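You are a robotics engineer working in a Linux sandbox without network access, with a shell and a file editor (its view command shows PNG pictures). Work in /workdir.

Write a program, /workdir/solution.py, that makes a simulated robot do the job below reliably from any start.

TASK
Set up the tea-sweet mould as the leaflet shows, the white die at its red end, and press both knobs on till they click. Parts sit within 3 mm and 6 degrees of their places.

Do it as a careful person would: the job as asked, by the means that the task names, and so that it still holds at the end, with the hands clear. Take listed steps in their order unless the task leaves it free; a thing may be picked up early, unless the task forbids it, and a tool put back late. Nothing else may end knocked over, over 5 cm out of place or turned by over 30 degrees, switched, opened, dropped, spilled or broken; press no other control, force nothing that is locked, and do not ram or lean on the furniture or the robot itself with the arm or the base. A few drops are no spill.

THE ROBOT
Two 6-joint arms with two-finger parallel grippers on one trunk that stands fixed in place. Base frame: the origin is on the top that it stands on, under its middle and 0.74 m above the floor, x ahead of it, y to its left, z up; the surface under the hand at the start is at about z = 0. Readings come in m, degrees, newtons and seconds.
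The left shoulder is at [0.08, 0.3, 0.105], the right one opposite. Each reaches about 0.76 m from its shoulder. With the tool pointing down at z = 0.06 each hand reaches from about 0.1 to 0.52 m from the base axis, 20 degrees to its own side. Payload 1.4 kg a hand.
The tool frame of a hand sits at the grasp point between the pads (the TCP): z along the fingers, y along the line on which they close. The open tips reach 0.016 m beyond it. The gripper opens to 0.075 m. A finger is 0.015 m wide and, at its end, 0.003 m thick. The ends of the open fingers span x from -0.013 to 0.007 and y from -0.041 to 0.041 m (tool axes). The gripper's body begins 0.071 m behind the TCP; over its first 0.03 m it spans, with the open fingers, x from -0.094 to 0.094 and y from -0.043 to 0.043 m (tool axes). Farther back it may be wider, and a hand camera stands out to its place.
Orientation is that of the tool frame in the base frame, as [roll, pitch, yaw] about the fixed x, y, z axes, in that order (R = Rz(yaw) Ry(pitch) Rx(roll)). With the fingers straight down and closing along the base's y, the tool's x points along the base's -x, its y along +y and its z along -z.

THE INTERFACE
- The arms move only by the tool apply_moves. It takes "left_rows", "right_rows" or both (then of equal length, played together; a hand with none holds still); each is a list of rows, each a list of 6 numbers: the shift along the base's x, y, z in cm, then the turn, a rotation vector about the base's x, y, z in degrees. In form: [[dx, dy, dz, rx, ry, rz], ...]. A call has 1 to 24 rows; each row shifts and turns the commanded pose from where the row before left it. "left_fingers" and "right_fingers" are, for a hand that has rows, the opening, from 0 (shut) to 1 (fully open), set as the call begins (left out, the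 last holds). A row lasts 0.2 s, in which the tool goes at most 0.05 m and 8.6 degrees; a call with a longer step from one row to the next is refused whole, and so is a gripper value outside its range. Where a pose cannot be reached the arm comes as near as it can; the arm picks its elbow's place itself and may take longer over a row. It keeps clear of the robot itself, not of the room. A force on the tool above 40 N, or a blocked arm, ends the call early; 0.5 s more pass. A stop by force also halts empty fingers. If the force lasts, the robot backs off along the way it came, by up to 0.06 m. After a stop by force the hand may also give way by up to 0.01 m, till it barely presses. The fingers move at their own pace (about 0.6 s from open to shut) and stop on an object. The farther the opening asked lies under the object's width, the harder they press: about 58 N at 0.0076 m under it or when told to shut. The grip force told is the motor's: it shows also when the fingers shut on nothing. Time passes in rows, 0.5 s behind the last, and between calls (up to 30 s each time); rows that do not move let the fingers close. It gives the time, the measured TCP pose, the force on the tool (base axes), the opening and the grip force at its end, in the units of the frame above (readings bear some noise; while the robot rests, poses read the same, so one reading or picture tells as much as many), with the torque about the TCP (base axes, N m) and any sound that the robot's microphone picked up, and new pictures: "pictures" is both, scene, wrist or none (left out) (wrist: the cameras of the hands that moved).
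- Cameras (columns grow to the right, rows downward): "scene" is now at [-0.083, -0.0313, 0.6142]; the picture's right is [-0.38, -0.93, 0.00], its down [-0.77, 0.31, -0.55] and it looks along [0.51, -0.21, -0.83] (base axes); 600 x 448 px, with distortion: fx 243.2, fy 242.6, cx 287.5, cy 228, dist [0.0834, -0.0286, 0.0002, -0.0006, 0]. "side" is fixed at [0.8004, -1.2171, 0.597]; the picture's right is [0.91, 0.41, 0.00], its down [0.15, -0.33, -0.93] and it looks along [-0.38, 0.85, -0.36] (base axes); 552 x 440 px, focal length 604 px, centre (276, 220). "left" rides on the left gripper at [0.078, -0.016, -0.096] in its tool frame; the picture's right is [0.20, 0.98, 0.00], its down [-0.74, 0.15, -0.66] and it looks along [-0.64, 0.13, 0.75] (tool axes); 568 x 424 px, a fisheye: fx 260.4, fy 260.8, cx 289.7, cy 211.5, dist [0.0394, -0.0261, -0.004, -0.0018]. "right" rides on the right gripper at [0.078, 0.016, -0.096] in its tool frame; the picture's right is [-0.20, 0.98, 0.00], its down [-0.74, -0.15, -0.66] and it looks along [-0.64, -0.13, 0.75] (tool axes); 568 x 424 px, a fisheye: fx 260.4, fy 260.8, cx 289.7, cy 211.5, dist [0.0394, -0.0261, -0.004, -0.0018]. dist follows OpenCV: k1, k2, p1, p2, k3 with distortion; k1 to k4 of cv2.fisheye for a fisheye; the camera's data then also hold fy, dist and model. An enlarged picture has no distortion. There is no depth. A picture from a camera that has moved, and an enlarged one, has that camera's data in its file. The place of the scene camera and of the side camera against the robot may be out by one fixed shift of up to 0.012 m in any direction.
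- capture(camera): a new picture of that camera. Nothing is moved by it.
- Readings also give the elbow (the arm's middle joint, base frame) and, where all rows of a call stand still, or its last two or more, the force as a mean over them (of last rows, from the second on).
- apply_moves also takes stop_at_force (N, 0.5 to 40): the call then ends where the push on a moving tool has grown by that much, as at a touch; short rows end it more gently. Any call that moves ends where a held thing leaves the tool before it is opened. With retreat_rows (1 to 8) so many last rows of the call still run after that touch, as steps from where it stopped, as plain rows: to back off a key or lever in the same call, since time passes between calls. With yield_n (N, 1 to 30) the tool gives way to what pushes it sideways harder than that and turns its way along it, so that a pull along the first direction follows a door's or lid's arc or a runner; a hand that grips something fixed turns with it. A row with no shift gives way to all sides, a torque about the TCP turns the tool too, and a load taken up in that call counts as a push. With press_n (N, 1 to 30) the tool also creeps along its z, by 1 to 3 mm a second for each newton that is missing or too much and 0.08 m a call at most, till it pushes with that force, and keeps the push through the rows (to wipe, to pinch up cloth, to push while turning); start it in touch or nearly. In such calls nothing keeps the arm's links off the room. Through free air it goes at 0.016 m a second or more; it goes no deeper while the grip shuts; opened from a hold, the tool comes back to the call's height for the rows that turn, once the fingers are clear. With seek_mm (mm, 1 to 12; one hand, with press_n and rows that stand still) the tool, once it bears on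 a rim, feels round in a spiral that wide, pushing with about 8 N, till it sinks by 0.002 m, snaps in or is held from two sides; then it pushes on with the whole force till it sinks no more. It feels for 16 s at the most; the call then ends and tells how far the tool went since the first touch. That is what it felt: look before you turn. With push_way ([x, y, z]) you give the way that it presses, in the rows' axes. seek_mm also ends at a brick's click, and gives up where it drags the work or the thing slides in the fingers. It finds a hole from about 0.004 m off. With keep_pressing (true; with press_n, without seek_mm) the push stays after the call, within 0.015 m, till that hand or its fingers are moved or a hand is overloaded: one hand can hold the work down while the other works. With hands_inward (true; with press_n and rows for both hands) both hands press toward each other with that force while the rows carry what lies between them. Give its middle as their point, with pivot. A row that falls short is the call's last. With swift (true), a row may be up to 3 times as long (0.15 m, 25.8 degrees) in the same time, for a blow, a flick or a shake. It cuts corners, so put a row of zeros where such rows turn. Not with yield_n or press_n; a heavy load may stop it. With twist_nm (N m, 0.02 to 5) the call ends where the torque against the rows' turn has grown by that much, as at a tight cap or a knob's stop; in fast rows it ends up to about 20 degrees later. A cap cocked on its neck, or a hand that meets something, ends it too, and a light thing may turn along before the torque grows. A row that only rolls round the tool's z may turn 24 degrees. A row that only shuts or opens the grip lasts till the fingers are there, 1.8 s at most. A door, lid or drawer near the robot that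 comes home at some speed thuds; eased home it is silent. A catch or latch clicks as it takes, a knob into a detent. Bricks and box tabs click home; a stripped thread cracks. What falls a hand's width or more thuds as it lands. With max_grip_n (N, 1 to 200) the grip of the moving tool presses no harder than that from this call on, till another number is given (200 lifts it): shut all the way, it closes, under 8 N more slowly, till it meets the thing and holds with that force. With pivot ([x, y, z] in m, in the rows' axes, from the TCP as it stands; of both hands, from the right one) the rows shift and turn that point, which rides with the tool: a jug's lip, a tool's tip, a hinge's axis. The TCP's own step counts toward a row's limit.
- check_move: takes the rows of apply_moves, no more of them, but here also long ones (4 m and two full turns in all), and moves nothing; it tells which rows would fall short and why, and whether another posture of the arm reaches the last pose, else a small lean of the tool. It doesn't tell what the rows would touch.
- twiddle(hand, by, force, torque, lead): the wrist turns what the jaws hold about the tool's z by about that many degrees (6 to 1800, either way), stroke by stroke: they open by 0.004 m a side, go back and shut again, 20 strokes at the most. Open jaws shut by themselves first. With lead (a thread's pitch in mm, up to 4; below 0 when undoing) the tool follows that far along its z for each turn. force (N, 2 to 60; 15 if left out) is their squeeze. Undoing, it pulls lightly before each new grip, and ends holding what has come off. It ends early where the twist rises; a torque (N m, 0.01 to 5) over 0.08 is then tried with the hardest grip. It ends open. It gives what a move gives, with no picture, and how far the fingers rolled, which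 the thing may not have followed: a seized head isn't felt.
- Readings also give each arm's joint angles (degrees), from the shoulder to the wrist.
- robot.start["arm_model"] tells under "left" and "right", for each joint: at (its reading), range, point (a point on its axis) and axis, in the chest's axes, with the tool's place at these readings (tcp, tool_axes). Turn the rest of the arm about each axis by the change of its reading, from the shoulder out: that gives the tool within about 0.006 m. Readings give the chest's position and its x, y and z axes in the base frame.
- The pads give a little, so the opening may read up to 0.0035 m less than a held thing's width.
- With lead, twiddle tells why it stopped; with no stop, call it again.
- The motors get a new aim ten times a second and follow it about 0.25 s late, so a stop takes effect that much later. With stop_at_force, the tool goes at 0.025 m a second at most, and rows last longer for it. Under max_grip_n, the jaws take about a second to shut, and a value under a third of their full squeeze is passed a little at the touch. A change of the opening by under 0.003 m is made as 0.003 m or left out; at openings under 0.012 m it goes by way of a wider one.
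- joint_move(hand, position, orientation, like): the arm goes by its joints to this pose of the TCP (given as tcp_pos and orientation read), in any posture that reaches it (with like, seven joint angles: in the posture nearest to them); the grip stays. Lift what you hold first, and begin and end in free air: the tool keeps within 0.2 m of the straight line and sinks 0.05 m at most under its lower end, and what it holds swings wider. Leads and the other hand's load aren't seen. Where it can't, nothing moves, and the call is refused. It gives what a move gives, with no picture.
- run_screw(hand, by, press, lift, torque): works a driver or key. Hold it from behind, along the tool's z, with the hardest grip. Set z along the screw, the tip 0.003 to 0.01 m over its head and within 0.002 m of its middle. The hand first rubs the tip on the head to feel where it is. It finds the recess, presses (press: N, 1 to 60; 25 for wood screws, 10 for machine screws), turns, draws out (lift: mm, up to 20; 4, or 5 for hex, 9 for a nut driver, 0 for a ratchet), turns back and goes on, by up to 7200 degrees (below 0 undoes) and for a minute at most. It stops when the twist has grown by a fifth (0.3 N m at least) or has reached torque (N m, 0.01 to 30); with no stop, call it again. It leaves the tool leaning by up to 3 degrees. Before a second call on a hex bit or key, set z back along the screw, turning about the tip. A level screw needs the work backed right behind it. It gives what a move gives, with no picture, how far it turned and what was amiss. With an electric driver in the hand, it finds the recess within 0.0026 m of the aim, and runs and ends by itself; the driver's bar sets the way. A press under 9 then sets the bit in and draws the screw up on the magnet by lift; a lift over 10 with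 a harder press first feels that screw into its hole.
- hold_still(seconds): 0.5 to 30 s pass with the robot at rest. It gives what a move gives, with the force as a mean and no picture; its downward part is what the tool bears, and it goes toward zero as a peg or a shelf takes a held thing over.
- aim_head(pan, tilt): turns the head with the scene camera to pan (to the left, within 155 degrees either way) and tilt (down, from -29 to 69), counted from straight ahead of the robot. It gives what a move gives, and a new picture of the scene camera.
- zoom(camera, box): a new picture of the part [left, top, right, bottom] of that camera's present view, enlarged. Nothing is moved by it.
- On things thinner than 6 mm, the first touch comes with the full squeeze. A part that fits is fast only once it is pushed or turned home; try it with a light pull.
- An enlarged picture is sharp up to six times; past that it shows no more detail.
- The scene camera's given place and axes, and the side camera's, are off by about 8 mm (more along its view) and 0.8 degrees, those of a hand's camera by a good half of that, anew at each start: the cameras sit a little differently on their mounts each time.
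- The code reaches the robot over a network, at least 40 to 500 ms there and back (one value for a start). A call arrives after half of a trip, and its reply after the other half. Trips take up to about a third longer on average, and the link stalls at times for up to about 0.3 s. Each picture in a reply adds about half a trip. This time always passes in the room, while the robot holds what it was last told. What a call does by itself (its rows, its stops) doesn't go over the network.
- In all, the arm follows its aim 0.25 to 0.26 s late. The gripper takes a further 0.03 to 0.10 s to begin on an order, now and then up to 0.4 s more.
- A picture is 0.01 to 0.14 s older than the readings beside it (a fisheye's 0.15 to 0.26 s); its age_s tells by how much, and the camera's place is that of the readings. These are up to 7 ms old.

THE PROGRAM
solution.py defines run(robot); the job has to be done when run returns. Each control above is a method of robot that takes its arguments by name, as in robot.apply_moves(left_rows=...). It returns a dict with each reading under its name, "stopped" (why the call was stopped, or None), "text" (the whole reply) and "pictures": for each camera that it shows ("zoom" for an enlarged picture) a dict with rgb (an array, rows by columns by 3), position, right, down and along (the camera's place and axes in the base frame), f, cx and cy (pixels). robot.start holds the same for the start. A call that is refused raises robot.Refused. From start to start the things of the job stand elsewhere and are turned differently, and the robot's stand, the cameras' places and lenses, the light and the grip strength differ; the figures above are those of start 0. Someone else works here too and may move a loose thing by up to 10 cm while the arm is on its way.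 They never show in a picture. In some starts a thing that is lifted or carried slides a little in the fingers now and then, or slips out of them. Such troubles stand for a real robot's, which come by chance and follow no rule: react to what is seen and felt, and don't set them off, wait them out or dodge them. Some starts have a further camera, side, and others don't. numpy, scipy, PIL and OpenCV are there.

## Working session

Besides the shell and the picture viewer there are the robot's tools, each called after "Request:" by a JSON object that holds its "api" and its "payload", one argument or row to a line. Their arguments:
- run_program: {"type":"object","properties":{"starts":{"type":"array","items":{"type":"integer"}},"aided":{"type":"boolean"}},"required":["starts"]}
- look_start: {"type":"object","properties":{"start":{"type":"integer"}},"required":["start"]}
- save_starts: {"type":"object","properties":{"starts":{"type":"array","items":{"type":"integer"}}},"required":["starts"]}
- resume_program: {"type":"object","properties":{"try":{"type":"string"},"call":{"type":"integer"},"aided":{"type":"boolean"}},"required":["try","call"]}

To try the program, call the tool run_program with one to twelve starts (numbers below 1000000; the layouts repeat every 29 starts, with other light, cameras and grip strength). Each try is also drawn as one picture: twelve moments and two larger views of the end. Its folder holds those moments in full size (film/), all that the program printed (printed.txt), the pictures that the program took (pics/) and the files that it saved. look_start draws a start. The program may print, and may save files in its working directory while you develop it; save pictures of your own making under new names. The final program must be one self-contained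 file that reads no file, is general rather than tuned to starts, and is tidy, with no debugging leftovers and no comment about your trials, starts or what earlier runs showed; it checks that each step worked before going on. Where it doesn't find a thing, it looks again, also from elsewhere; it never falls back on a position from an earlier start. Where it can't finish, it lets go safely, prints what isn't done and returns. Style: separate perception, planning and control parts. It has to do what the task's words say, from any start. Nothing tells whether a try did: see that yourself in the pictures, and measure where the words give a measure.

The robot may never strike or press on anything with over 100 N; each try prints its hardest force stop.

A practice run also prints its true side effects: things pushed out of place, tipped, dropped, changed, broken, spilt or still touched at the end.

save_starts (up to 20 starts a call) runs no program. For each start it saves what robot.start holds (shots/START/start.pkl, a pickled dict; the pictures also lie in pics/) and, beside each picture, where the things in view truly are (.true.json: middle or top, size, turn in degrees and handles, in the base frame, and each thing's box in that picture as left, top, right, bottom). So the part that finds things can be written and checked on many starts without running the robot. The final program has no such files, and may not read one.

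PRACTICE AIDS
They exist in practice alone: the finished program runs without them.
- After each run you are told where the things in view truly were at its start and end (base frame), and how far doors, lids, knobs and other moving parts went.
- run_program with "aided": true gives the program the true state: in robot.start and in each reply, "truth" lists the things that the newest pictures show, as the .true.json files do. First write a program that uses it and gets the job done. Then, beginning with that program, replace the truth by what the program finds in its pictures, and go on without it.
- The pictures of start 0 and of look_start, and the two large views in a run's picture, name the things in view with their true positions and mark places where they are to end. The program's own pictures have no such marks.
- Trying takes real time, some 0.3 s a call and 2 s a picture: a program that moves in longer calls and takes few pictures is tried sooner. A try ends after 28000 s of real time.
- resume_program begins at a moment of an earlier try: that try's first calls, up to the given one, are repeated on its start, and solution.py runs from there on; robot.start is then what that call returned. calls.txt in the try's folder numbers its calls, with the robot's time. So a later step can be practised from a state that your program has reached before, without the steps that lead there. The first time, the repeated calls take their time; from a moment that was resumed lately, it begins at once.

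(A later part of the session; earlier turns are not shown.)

Request:
{"api": "run_program", "payload": {
  "starts": [261,262,266,273],
  "aided": true
}}

```text
start 261: the program ran to its end; ended at 374 s after 176 calls; force stops 0; side effects: none; picture: runs/025_start261/film.png
truly, at the start (base frame, m): sweet mould base middle [0.27, -0.15, 0.038], turned -94.0 degrees; rest stick middle [0.519, -0.445, 0.011], turned -50.0 degrees; rest stick middle [0.339, -0.449, 0.018], turned 2.0 degrees; white flower die middle [0.337, 0.134, 0.027], turned -91.0 degrees; yellow flower die middle [0.276, 0.199, 0.027], turned -91.0 degrees; green flower die middle [0.467, 0.05, 0.02], turned -44.0 degrees; pink flower die middle [0.275, 0.135, 0.027], turned -91.0 degrees; blue flower die middle [0.4, 0.197, 0.027], turned -91.0 degrees; black flower die middle [0.338, 0.198, 0.027], turned -91.0 degrees; six-hole board middle [0.37, -0.143, 0.01], turned -90.0 degrees; wooden knob middle [0.273, -0.42, 0.02], turned -88.0 degrees; wooden knob middle [0.275, -0.484, 0.02], turned -88.0 degrees; fittings tray middle [0.329, -0.449, 0.006], turned -88.0 degrees; die tray middle [0.337, 0.166, 0.006], turned -91.0 degrees
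truly, at the end (base frame, m): sweet mould base middle [0.27, -0.15, 0.038], turned -94.0 degrees; rest stick middle [0.261, -0.284, 0.033], turned -94.0 degrees; rest stick middle [0.28, -0.015, 0.033], turned 86.0 degrees; white flower die middle [0.337, 0.134, 0.027], turned -91.0 degrees; yellow flower die middle [0.276, 0.199, 0.027], turned -91.0 degrees; green flower die middle [0.467, 0.05, 0.02], turned -44.0 degrees; pink flower die middle [0.275, 0.135, 0.027], turned -91.0 degrees; blue flower die middle [0.4, 0.197, 0.027], turned -91.0 degrees; black flower die middle [0.338, 0.198, 0.027], turned -91.0 degrees; six-hole board middle [0.37, -0.143, 0.01], turned -90.0 degrees; wooden knob middle [0.273, -0.42, 0.02], turned -88.0 degrees; wooden knob middle [0.275, -0.484, 0.02], turned -88.0 degrees; fittings tray middle [0.329, -0.449, 0.006], turned -88.0 degrees
Trouble: practice drop
Trouble: practice drop
TRUTH stick 0.8, stick 0.7, six-hole 109.5, knob 125.3, knob 184.3, white 189.1, yellow 286.3, green 265.6, pink 306.1, blue 431.4, black 459.1
Not done: white die, yellow die, green die, pink die, blue die, black die, six-hole board, knob at the red end, knob at the plain end

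start 262: the program ran to its end; ended at 302 s after 155 calls; force stops 0; side effects: none; picture: runs/025_start262/film.png
truly, at the start (base frame, m): sweet mould base middle [0.293, -0.14, 0.038], turned -89.0 degrees; rest stick middle [0.452, -0.306, 0.011], turned 180.0 degrees; rest stick middle [0.318, -0.448, 0.018], turned 11.0 degrees; white flower die middle [0.334, 0.135, 0.027], turned -96.0 degrees; yellow flower die middle [0.279, 0.205, 0.027], turned -96.0 degrees; green flower die middle [0.486, 0.104, 0.02], turned -49.0 degrees; pink flower die middle [0.272, 0.142, 0.027], turned -96.0 degrees; blue flower die middle [0.589, 0.141, 0.02], turned 63.0 degrees; black flower die middle [0.341, 0.199, 0.027], turned -96.0 degrees; six-hole board middle [0.39, -0.14, 0.01], turned -90.0 degrees; wooden knob middle [0.248, -0.429, 0.02], turned -79.0 degrees; wooden knob middle [0.261, -0.492, 0.02], turned -79.0 degrees; die tray middle [0.337, 0.167, 0.006], turned -96.0 degrees; fittings tray middle [0.308, -0.45, 0.006], turned -79.0 degrees; tea-sweet mould leaflet middle [0.6, -0.175, 0.133], turned -97.0 degrees
truly, at the end (base frame, m): sweet mould base middle [0.293, -0.14, 0.038], turned -89.0 degrees; rest stick middle [0.291, -0.005, 0.033], turned 90.0 degrees; rest stick middle [0.295, -0.275, 0.033], turned 90.0 degrees; white flower die middle [0.334, 0.135, 0.027], turned -96.0 degrees; yellow flower die middle [0.279, 0.205, 0.027], turned -96.0 degrees; green flower die middle [0.486, 0.104, 0.02], turned -49.0 degrees; pink flower die middle [0.272, 0.142, 0.027], turned -96.0 degrees; blue flower die middle [0.589, 0.141, 0.02], turned 63.0 degrees; black flower die middle [0.341, 0.199, 0.027], turned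 -96.0 degrees; six-hole board middle [0.39, -0.14, 0.01], turned -90.0 degrees; wooden knob middle [0.248, -0.429, 0.02], turned -79.0 degrees; wooden knob middle [0.26, -0.492, 0.02], turned -79.0 degrees; fittings tray middle [0.308, -0.45, 0.006], turned -79.0 degrees; die tray middle [0.337, 0.167, 0.006], turned -96.0 degrees
Trouble: practice drop
Trouble: practice drop
TRUTH stick 0.4, stick 0.4, six-hole 106.5, knob 149.1, knob 203.6, white 175.6, yellow 282.4, green 295.6, pink 303.9, blue 453.4, black 446.5
Not done: white die, yellow die, green die, pink die, blue die, black die, six-hole board, knob at the red end, knob at the plain end

start 266: the program ran to its end; ended at 1305 s after 624 calls; force stops 0; side effects: none; picture: runs/025_start266/film.png
truly, at the start (base frame, m): sweet mould base middle [0.277, -0.092, 0.038], turned -90.0 degrees; rest stick middle [0.486, -0.339, 0.011], turned 87.0 degrees; rest stick middle [0.313, -0.379, 0.018], turned 0.0 degrees; white flower die middle [0.359, 0.178, 0.027], turned -87.0 degrees; yellow flower die middle [0.294, 0.239, 0.027], turned -87.0 degrees; green flower die middle [0.421, 0.181, 0.027], turned -87.0 degrees; pink flower die middle [0.163, 0.092, 0.02], turned 110.0 degrees; blue flower die middle [0.418, 0.245, 0.027], turned -87.0 degrees; black flower die middle [0.356, 0.242, 0.027], turned -87.0 degrees; six-hole board middle [0.387, -0.07, 0.01], turned -87.0 degrees; wooden knob middle [0.234, -0.318, 0.02], turned 37.0 degrees; wooden knob middle [0.249, -0.411, 0.02], turned -90.0 degrees; die tray middle [0.358, 0.21, 0.006], turned -87.0 degrees; fittings tray middle [0.303, -0.379, 0.006], turned -90.0 degrees; tea-sweet mould leaflet middle [0.592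, -0.08, 0.133], turned -86.0 degrees
truly, at the end (base frame, m): sweet mould base middle [0.277, -0.092, 0.038], turned -90.0 degrees; rest stick middle [0.274, 0.043, 0.033], turned 91.0 degrees; rest stick middle [0.516, -0.596, 0.008], turned 113.0 degrees; white flower die middle [0.359, 0.178, 0.027], turned -87.0 degrees; yellow flower die middle [0.294, 0.239, 0.027], turned -87.0 degrees; green flower die middle [0.421, 0.181, 0.027], turned -87.0 degrees; pink flower die middle [0.163, 0.092, 0.02], turned 110.0 degrees; blue flower die middle [0.418, 0.245, 0.027], turned -87.0 degrees; black flower die middle [0.356, 0.242, 0.027], turned -87.0 degrees; six-hole board middle [0.387, -0.07, 0.01], turned -87.0 degrees; wooden knob middle [0.209, -0.313, 0.02], turned 40.0 degrees; wooden knob middle [0.229, -0.404, 0.02], turned -86.0 degrees; fittings tray middle [0.282, -0.369, 0.006], turned -86.0 degrees; die tray middle [0.358, 0.21, 0.006], turned -87.0 degrees
Trouble: practice drop
Trouble: practice drop
Trouble: no grip brings the rest stick at the plain end to its place
Trouble: no grip brings the rest stick at the plain end to its place
Trouble: no hand can take the stick
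Trouble: no hand can take the stick
Trouble: no hand can take the stick
Trouble: no hand can take the stick
Trouble: no hand can take the stick
Trouble: no hand can take the stick
TRUTH stick 3.0, stick 440.3 tilt 90, six-hole 120.5, knob 107.9, knob 169.5, white 184.5, yellow 268.7, green 290.4, pink 235.1, blue 424.2, black 446.1
Not done: rest stick at the plain end, white die, yellow die, green die, pink die, blue die, black die, six-hole board, knob at the red end, knob at the plain end

start 273: the program ran to its end; ended at 275 s after 156 calls; force stops 0; side effects: none; picture: runs/025_start273/film.png
truly, at the start (base frame, m): sweet mould base middle [0.285, -0.133, 0.038], turned -88.0 degrees; rest stick middle [0.402, -0.43, 0.018], turned 3.0 degrees; rest stick middle [0.347, -0.433, 0.018], turned 3.0 degrees; white flower die middle [0.34, 0.128, 0.027], turned -90.0 degrees; yellow flower die middle [0.278, 0.192, 0.027], turned -90.0 degrees; green flower die middle [0.438, 0.071, 0.02], turned -55.0 degrees; pink flower die middle [0.278, 0.128, 0.027], turned -90.0 degrees; blue flower die middle [0.519, 0.162, 0.02], turned 56.0 degrees; black flower die middle [0.34, 0.192, 0.027], turned -90.0 degrees; six-hole board middle [0.38, -0.144, 0.01], turned -92.0 degrees; wooden knob middle [0.253, -0.378, 0.02], turned 91.0 degrees; wooden knob middle [0.284, -0.468, 0.02], turned -87.0 degrees; die tray middle [0.34, 0.16, 0.006], turned -90.0 degrees; fittings tray middle [0.337, -0.433, 0.006], turned -87.0 degrees; tea-sweet mould leaflet middle [0.599, -0.116, 0.133], turned -92.0 degrees
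truly, at the end (base frame, m): sweet mould base middle [0.285, -0.133, 0.038], turned -88.0 degrees; rest stick middle [0.291, -0.268, 0.033], turned 92.0 degrees; rest stick middle [0.28, 0.002, 0.033], turned 92.0 degrees; white flower die middle [0.34, 0.128, 0.027], turned -90.0 degrees; yellow flower die middle [0.278, 0.192, 0.027], turned -90.0 degrees; green flower die middle [0.438, 0.071, 0.02], turned -55.0 degrees; pink flower die middle [0.278, 0.128, 0.027], turned -90.0 degrees; blue flower die middle [0.519, 0.162, 0.02], turned 56.0 degrees; black flower die middle [0.34, 0.192, 0.027], turned -90.0 degrees; six-hole board middle [0.38, -0.144, 0.01], turned -92.0 degrees; wooden knob middle [0.252, -0.378, 0.02], turned 91.0 degrees; wooden knob middle [0.284, -0.468, 0.02], turned -87.0 degrees; fittings tray middle [0.337, -0.433, 0.006], turned -87.0 degrees
truly, parts that move: brown mailer right inner wall turns from 90 (shut) to 0 (open) degrees: 0 at the start, 0 to 0 on the way, 0 at the end; brown mailer right outer wall turns from 90 (shut) to 0 (open) degrees: -0 at the start, -0 to -0 on the way, -0 at the end
Trouble: practice drop
Trouble: practice drop
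TRUTH stick 1.3, stick 0.3, six-hole 105.3, knob 109.7, knob 184.4, white 167.0, yellow 262.2, green 239.5, pink 282.2, blue 426.8, black 433.1
Not done: white die, yellow die, green die, pink die, blue die, black die, six-hole board, knob at the red end, knob at the plain end
```

```bash
cd /workdir && for s in 261 262 273; do echo == $s; grep -E "plan stick|set down|MISHAP|grip:" runs/025_start$s/dbg.txt | cut -c1-190; done; echo == 266; sed -n '/checkpoint: 10/,$p' runs/025_start266/dbg.txt | grep -E "plan stick|set down|MISHAP|grip:|look stick|draw" | cut -c1-190 | head -70; grep -E "centre|check st|inspect" runs/025_start266/dbg.txt | cut -c1-200
```

```text
== 261
[43 85s] plan stick: right 2.58 [-38.06  20.4  102.17  55.73  89.53  50.09] tilt 0.0 0.0 [19.   0.  14.5] False None
[49 100s] plan stick: right 2.0 [-38.08  19.92 102.75  55.64  89.53  50.23] tilt 0.0 0.0 [19.   0.  14.5] False None
[56 118s] grip: 14.9 58.3 [0.72 0.09 0.85]
[60 128s] MISHAP: Mishap('practice drop')
[70 133s] plan stick: right 2.57 [-38.23  20.13 102.55  55.63  89.53  49.63] tilt 0.0 0.0 [19.   0.  14.5] False None
[74 143s] plan stick: right 2.0 [-38.31  19.64 103.14  55.53  89.54  49.92] tilt 0.0 0.0 [19.   0.  14.5] False None
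[81 161s] grip: 14.9 57.4 [ 0.28 -0.25  0.01]
[95 190s] plan stick: right 4.54 [-30.52  37.27  81.9   53.78  75.17 110.85] tilt -15.0 0.0 [21.59  0.   15.38] False None
[100 200s] plan stick: right 3.97 [-30.74  36.76  82.65  53.53  75.18 110.93] tilt -15.0 0.0 [21.59  0.   15.38] False None
[105 212s] plan stick: right 3.95 [-30.84  36.49  81.44  55.09  75.15 110.61] tilt -15.0 0.0 [21.59  0.   15.38] False None
[108 218s] plan stick: right 3.96 [-30.53  36.74  82.68  53.53  75.17 110.94] tilt -15.0 0.0 [21.59  0.   15.38] False None
[115 238s] grip: 15.0 57.7 [0.75 0.49 1.97]
[119 248s] MISHAP: Mishap('practice drop')
[129 255s] plan stick: right 3.69 [-20.71  45.15  63.36  63.11  81.54 -49.46] tilt 10.0 0.0 [-33.74   0.    15.47] False [ 0.19 -0.56  0.01]
[133 268s] plan stick: right 3.14 [-20.45  45.21  63.26  63.18  81.5  -49.77] tilt 10.0 0.0 [-33.74   0.    15.47] False [ 0.19 -0.56  0.01]
[141 293s] grip: 14.9 57.8 [ 0.43 -0.17  0.68]
[145 309s] set down: [ 190.58 -562.3    11.31] [0.4, -0.6, 2.0]
[148 315s] plan stick: right 2.15 [-63.72  22.36 100.83  54.98  89.78   1.03] tilt 0.0 0.0 [19.   0.  14.5] False None
[152 320s] plan stick: right 1.58 [-63.77  22.13 101.11  54.93  89.78   0.87] tilt 0.0 0.0 [19.   0.  14.5] False None
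[159 338s] grip: 14.9 58.3 [ 0.55 -0.19  1.02]
== 262
[40 74s] plan stick: right 3.75 [  7.22  31.75  87.43  62.39  90.21 -82.34] tilt 0.0 0.0 [19.   0.  14.5] False None
[47 91s] plan stick: right 3.26 [  8.29  31.82  87.35  62.39  90.19 -80.82] tilt 0.0 0.0 [19.   0.  14.5] False None
[56 115s] grip: 15.0 50.3 [ 0.29 -0.5  -0.26]
[60 125s] MISHAP: Mishap('practice drop')
[71 134s] plan stick: right 3.65 [  5.06  31.7   86.1   61.67  80.35 -77.21] tilt 10.0 0.0 [25.26  0.   15.47] False None
[76 147s] plan stick: right 2.97 [ 17.43  34.24  81.93  61.09  80.79 -64.82] tilt 10.0 0.0 [25.26  0.   15.47] False None
[79 151s] plan stick: right 3.0 [ 17.23  34.05  82.24  60.98  80.79 -64.85] tilt 10.0 0.0 [25.26  0.   15.47] False None
[87 172s] grip: 15.0 50.3 [-0.12 -0.6   1.28]
[100 197s] plan stick: right 2.38 [-37.02  20.07 103.04  58.55  91.09  41.87] tilt 0.0 0.0 [19.   0.  14.5] False None
[105 206s] plan stick: right 1.8 [-37.34  20.21 102.76  58.69  91.09  41.92] tilt 0.0 0.0 [19.   0.  14.5] False None
[112 223s] grip: 15.0 49.9 [ 0.59 -0.87 -0.05]
[116 233s] MISHAP: Mishap('practice drop')
[126 238s] plan stick: right 2.36 [-35.7   21.57 100.95  59.12  91.06  38.6 ] tilt 0.0 0.0 [19.   0.  14.5] False None
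[130 246s] plan stick: right 1.78 [-35.72  21.61 100.89  59.15  91.06  38.76] tilt 0.0 0.0 [19.   0.  14.5] False None
[138 267s] grip: 15.0 49.4 [ 1.29 -0.84  1.67]
== 273
[42 75s] plan stick: right 2.66 [-35.6   19.41 103.09  55.19  89.32  52.94] tilt 0.0 0.0 [19.   0.  14.5] False None
[48 88s] plan stick: right 2.08 [-35.6   19.4  103.03  55.26  89.32  53.08] tilt 0.0 0.0 [19.   0.  14.5] False None
[56 108s] grip: 14.8 59.3 [-0.34  0.2   0.2 ]
[60 118s] MISHAP: Mishap('practice drop')
[70 123s] plan stick: right 2.65 [-35.09  20.08 102.17  55.44  89.32  46.93] tilt 0.0 0.0 [19.   0.  14.5] False None
[74 130s] plan stick: right 2.06 [-35.12  20.05 102.09  55.55  89.32  47.09] tilt 0.0 0.0 [19.   0.  14.5] False None
[81 146s] grip: 14.8 58.9 [0.49 0.08 0.23]
[95 172s] plan stick: right 2.39 [-30.76  28.76  89.57  59.29  89.27  57.99] tilt 0.0 0.0 [19.   0.  14.5] False None
[100 180s] plan stick: right 1.82 [-30.91  28.57  89.74  59.31  89.27  58.15] tilt 0.0 0.0 [19.   0.  14.5] False None
[107 195s] grip: 14.8 59.5 [-0.4  -0.32  0.43]
[111 205s] MISHAP: Mishap('practice drop')
[121 210s] plan stick: right 2.42 [-31.    27.4   91.6   58.63  89.27  65.01] tilt 0.0 0.0 [19.   0.  14.5] False None
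[125 218s] plan stick: right 1.83 [-31.01  27.26  91.72  58.66  89.27  64.99] tilt 0.0 0.0 [19.   0.  14.5] False None
[129 225s] plan stick: right 1.84 [-33.2   20.95 100.97  55.76  89.3   65.29] tilt 0.0 0.0 [19.   0.  14.5] False None
[132 229s] plan stick: right 1.8 [-33.26  21.05 100.68  55.96  89.3   65.05] tilt 0.0 0.0 [19.   0.  14.5] False None
[139 244s] grip: 14.8 59.0 [-0.28 -0.78  0.88]
== 266
[140 260s] plan stick: right 4.63 [ -24.67   35.72   84.22   50.75  104.95 -112.03] tilt -15.0 0.0 [21.59  0.   15.38] False None
[145 270s] look stick: 0.91 [ 452.09 -585.7     7.71] [11.87 -0.43 -1.55] 0.0
[145 270s] plan stick: right 4.05 [ -26.81   41.62   71.44   63.6    91.   -113.23] tilt 0.0 -90.0 [40. 12.  0.] 1 [ 0.33 -0.58  0.01]
[148 274s] look stick: 0.98 [ 452.41 -585.44    7.98] [0.32 0.27 0.27] 0.0
[148 274s] plan stick: right 3.07 [ -26.76   41.65   71.33   63.68   91.   -113.19] tilt 0.0 -90.0 [40. 12.  0.] 1 [ 0.33 -0.58  0.01]
[152 281s] look stick: 0.9 [ 453.36 -584.64    7.92] [ 0.95  0.8  -0.06] -0.0
[155 290s] grip: 21.0 56.3 [ 0.04 -0.54  1.83]
[159 305s] set down: [ 326.39 -580.32    9.87] [-0.4, 0.6, 1.8]
[163 315s] plan stick: right 2.4 [-39.32  37.06  77.92  61.65  91.18 -46.41] tilt 0.0 0.0 [19.   0.  14.5] False None
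[167 321s] look stick: 0.9 [ 325.58 -593.77    8.05] [ -0.81 -13.45  -1.81] 0.0
[167 321s] plan stick: right 0.73 [-42.82  36.52  79.76  60.33  91.23 -48.35] tilt 0.0 -90.0 [-0. 12.  0.] 1 [ 0.52 -0.49  0.01]
[170 324s] look stick: 0.97 [ 325.98 -593.76    8.26] [0.4  0.   0.21] 0.0
[170 324s] plan stick: right 0.12 [-42.78  36.58  79.63  60.41  91.23 -48.33] tilt 0.0 -90.0 [-0. 12.  0.] 1 [ 0.52 -0.49  0.01]
[174 332s] look stick: 0.9 [ 326.78 -593.35    8.06] [ 0.8   0.41 -0.2 ] 0.0
[177 340s] grip: 20.8 56.2 [-0.61  0.79  1.66]
[180 355s] set down: [ 515.38 -495.22    9.61] [0.8, 0.3, 1.1]
[184 364s] plan stick: right 4.04 [-28.1   44.1   64.89  57.21  73.56 -57.14] tilt 20.0 0.0 [-35.42   0.    15.93] False [ 0.27 -0.52  0.01]
[188 372s] look stick: 0.88 [ 518.93 -505.53    8.21] [  3.56 -10.31  -1.4 ] 0.0
[188 372s] plan stick: right 2.69 [-28.14  48.37  58.1   62.23  78.   -57.01] tilt 15.0 -90.0 [-42.59  12.91   0.  ] 1 [ 0.4  -0.61  0.01]
[194 386s] look stick: 0.77 [ 521.61 -504.03    7.39] [ 2.67  1.5  -0.82] 0.0
[197 394s] grip: 21.0 56.4 [ 1.13 -0.27  1.37]
[200 408s] set down: [ 395.54 -609.56    8.9 ] [0.5, -0.2, 0.6]
[204 417s] plan stick: right 3.05 [-38.6   49.22  55.82  65.08  83.32 -49.19] tilt 10.0 0.0 [25.26  0.   15.47] False None
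[208 423s] look stick: 0.94 [ 395.91 -622.67    8.06] [  0.38 -13.11  -0.83] 0.0
[208 423s] plan stick: right 1.31 [-43.96  43.76  66.11  58.27  78.54 -54.76] tilt 15.0 -90.0 [-2.59 12.91  0.  ] 1 [ 0.52 -0.49  0.01]
[211 427s] look stick: 0.91 [ 396.77 -622.46    7.57] [ 0.86  0.21 -0.49] 0.01
[211 427s] plan stick: right 0.59 [-43.87  43.91  65.96  58.28  78.53 -54.84] tilt 15.0 -90.0 [-2.59 12.91  0.  ] 1 [ 0.52 -0.49  0.01]
[215 434s] look stick: 0.69 [ 398.83 -621.56    7.43] [ 2.06  0.9  -0.15] 0.01
[218 443s] grip: 20.8 56.4 [ 1.11  0.49 -0.33]
[221 457s] set down: [ 515.31 -493.82    9.3 ] [0.5, -0.3, -1.6]
[225 467s] plan stick: right 4.03 [-27.96  43.91  65.29  56.98  73.57 -57.05] tilt 20.0 0.0 [-35.42   0.    15.93] False [ 0.27 -0.52  0.01]
[229 474s] look stick: 0.86 [ 520.98 -509.71    8.36] [  5.68 -15.89  -0.94] 0.0
[229 474s] plan stick: right 2.8 [-28.49  49.79  55.5   63.64  77.87 -58.07] tilt 15.0 -90.0 [-42.59  12.91   0.  ] 1 [ 0.49 -0.46  0.01]
[235 489s] look stick: 0.78 [ 522.81 -508.53    7.32] [ 1.82  1.18 -1.03] 0.0
[238 497s] grip: 20.8 56.3 [0.07 0.15 1.77]
[241 511s] set down: [ 490.21 -459.7     9.26] [0.5, 0.2, 1.0]
[245 520s] plan stick: right 3.11 [-16.28  49.97  54.54  65.71  82.97 -49.34] tilt 10.0 0.0 [25.26  0.   15.47] False None
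[249 526s] look stick: 0.96 [ 494.15 -470.38    7.94] [  3.94 -10.68  -1.32] -0.0
[249 526s] plan stick: right 1.46 [-21.53  43.91  66.09  58.1   78.32 -54.09] tilt 15.0 -90.0 [-2.59 12.91  0.  ] 1 [ 0.47 -0.4   0.01]
[252 530s] look stick: 0.93 [ 495.32 -469.99    7.5 ] [ 1.17  0.39 -0.43] 0.02
[252 530s] plan stick: right 0.75 [-21.43  44.19  65.7   58.24  78.29 -54.24] tilt 15.0 -90.0 [-2.59 12.91  0.  ] 1 [ 0.47 -0.4   0.01]
[257 541s] look stick: 0.85 [ 496.04 -468.75    7.02] [ 0.72  1.24 -0.48] 0.01
[260 549s] grip: 20.8 56.1 [ 0.79 -0.61  0.8 ]
[263 563s] set down: [ 469.8  -405.38    9.29] [-0.1, 0.0, 2.8]
[267 572s] plan stick: right 3.03 [-10.02  39.93  72.09  58.23  82.91 -49.03] tilt 10.0 0.0 [25.26  0.   15.47] False None
[271 578s] look stick: 0.98 [ 479.34 -418.9     8.04] [  9.53 -13.52  -1.26] 0.0
[271 578s] plan stick: right 1.34 [-15.96  36.47  78.63  53.48  77.97 -55.94] tilt 15.0 -90.0 [-2.59 12.91  0.  ] 1 [ 0.35 -0.6   0.01]
[274 582s] look stick: 0.9 [ 479.88 -418.36    7.55] [ 0.54  0.54 -0.49] 0.01
[274 582s] plan stick: right 0.62 [-15.87  36.58  78.56  53.43  77.97 -55.93] tilt 15.0 -90.0 [-2.59 12.91  0.  ] 1 [ 0.35 -0.6   0.01]
[279 593s] look stick: 0.8 [ 480.82 -417.1     7.03] [ 0.94  1.26 -0.51] 0.0
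[282 601s] grip: 20.8 56.2 [ 1.84 -0.34  3.06]
[285 616s] set down: [ 350.54 -605.15    8.55] [-0.8, 0.0, 0.2]
[289 625s] MISHAP: Mishap('no grip brings the rest stick at the plain end to its place')
[299 631s] plan stick: right 2.65 [-42.02  39.51  72.78  57.82  83.41 -48.77] tilt 10.0 0.0 [25.26  0.   15.47] False None
[303 638s] look stick: 0.95 [ 351.29 -615.49    8.22] [  0.75 -10.34  -0.33] 0.0
[303 638s] plan stick: right 1.15 [-47.42  34.74  81.17  52.02  78.75 -53.64] tilt 15.0 -90.0 [-2.59 12.91  0.  ] 1 [ 0.51 -0.52  0.01]
[306 642s] look stick: 0.92 [ 350.46 -617.11    8.09] [-0.83 -1.62 -0.13] 0.01
[306 642s] plan stick: right 0.42 [-47.65  34.89  80.96  52.07  78.76 -53.58] tilt 15.0 -90.0 [-2.59 12.91  0.  ] 1 [ 0.51 -0.52  0.01]
[311 653s] look stick: 0.66 [ 352.15 -616.83    7.41] [ 1.69  0.28 -0.67] 0.01
[314 662s] grip: 20.8 56.1 [-0.13 -0.43  2.24]
[317 676s] set down: [ 504.78 -524.99    9.19] [-0.4, -0.5, 0.6]
[321 685s] plan stick: right 4.06 [-31.7   44.95  63.47  57.78  73.6  -57.2 ] tilt 20.0 0.0 [-35.42   0.    15.93] False [ 0.26 -0.52  0.01]
[325 692s] look stick: 0.85 [ 507.45 -537.67    8.21] [  2.67 -12.68  -0.98] 0.0
[325 692s] plan stick: right 2.72 [-31.98  49.74  55.6   63.49  77.97 -57.67] tilt 15.0 -90.0 [-42.59  12.91   0.  ] 1 [ 0.52 -0.46  0.01]
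[331 707s] look stick: 0.74 [ 509.62 -536.67    7.3 ] [ 2.17  1.   -0.91] 0.0
[334 715s] grip: 21.2 56.0 [-0.04 -0.27 -1.74]
[337 729s] set down: [ 514.56 -464.86    9.74] [-0.8, -0.2, 1.7]
[341 738s] plan stick: right 3.68 [-19.71  48.04  58.04  58.64  74.39 -52.08] tilt 20.0 0.0 [15.58  0.   15.93] False [ 0.16 -0.05  0.01]
[345 746s] look stick: 0.84 [ 521.31 -479.26   10.58] [  6.75 -14.4    0.84] 1.0
[345 746s] plan stick: right 3.93 [-21.01  52.3   50.06  63.53  73.62 -56.23] tilt 20.0 0.0 [15.58  0.   15.93] False [ 0.16 -0.05  0.01]
[130 242s] inspect stick: (89, 95) [ 0.01 -0.14  0.84  0.24 -0.4   0.23] (559, 596) [-0.41  1.12  0.79  0.11  0.04  0.09]
[133 247s] inspect stick: (88, 94) [-0.72 -0.19  0.94  0.17  0.17 -0.05] (519, 551) [ 0.38  0.39 -0.28 -0.03  0.12 -0.09]
[135 255s] centre: 0.78
[140 260s] check stick: (121, 130) (680, 713) [-0.95  0.2  -0.58  0.04  0.51  0.66] [0.87]
```

```bash
cd /workdir; ls; ls runs | tail -20; cat dev/drop.txt; echo; cat dev/stop.txt; echo; cat dev/resume.txt; wc -l src/*.py
```

```text
build.py
dev
lay.py
mont.py
pics
runs
shots
solution.py
src
src_v1
src_v2
src_v3
src_v4
src_v5
src_v6
src_v7
start0
v
021_start235
021_start242
021_start249
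021_start250
021_start252
021_start254
021_start255
021_start257
021_start259
021_start260
022_start235
023_start278
023_start284
023_start288
024_start265
024_start294
025_start261
025_start262
025_start266
025_start273
stick

9

   110 src/a_geometry.py
   102 src/b_kinematics.py
   391 src/c_shapes.py
   275 src/d_vision.py
   452 src/e_eyes.py
   410 src/f_planner.py
   148 src/g_arm.py
   424 src/h_job.py
  2312 total
```

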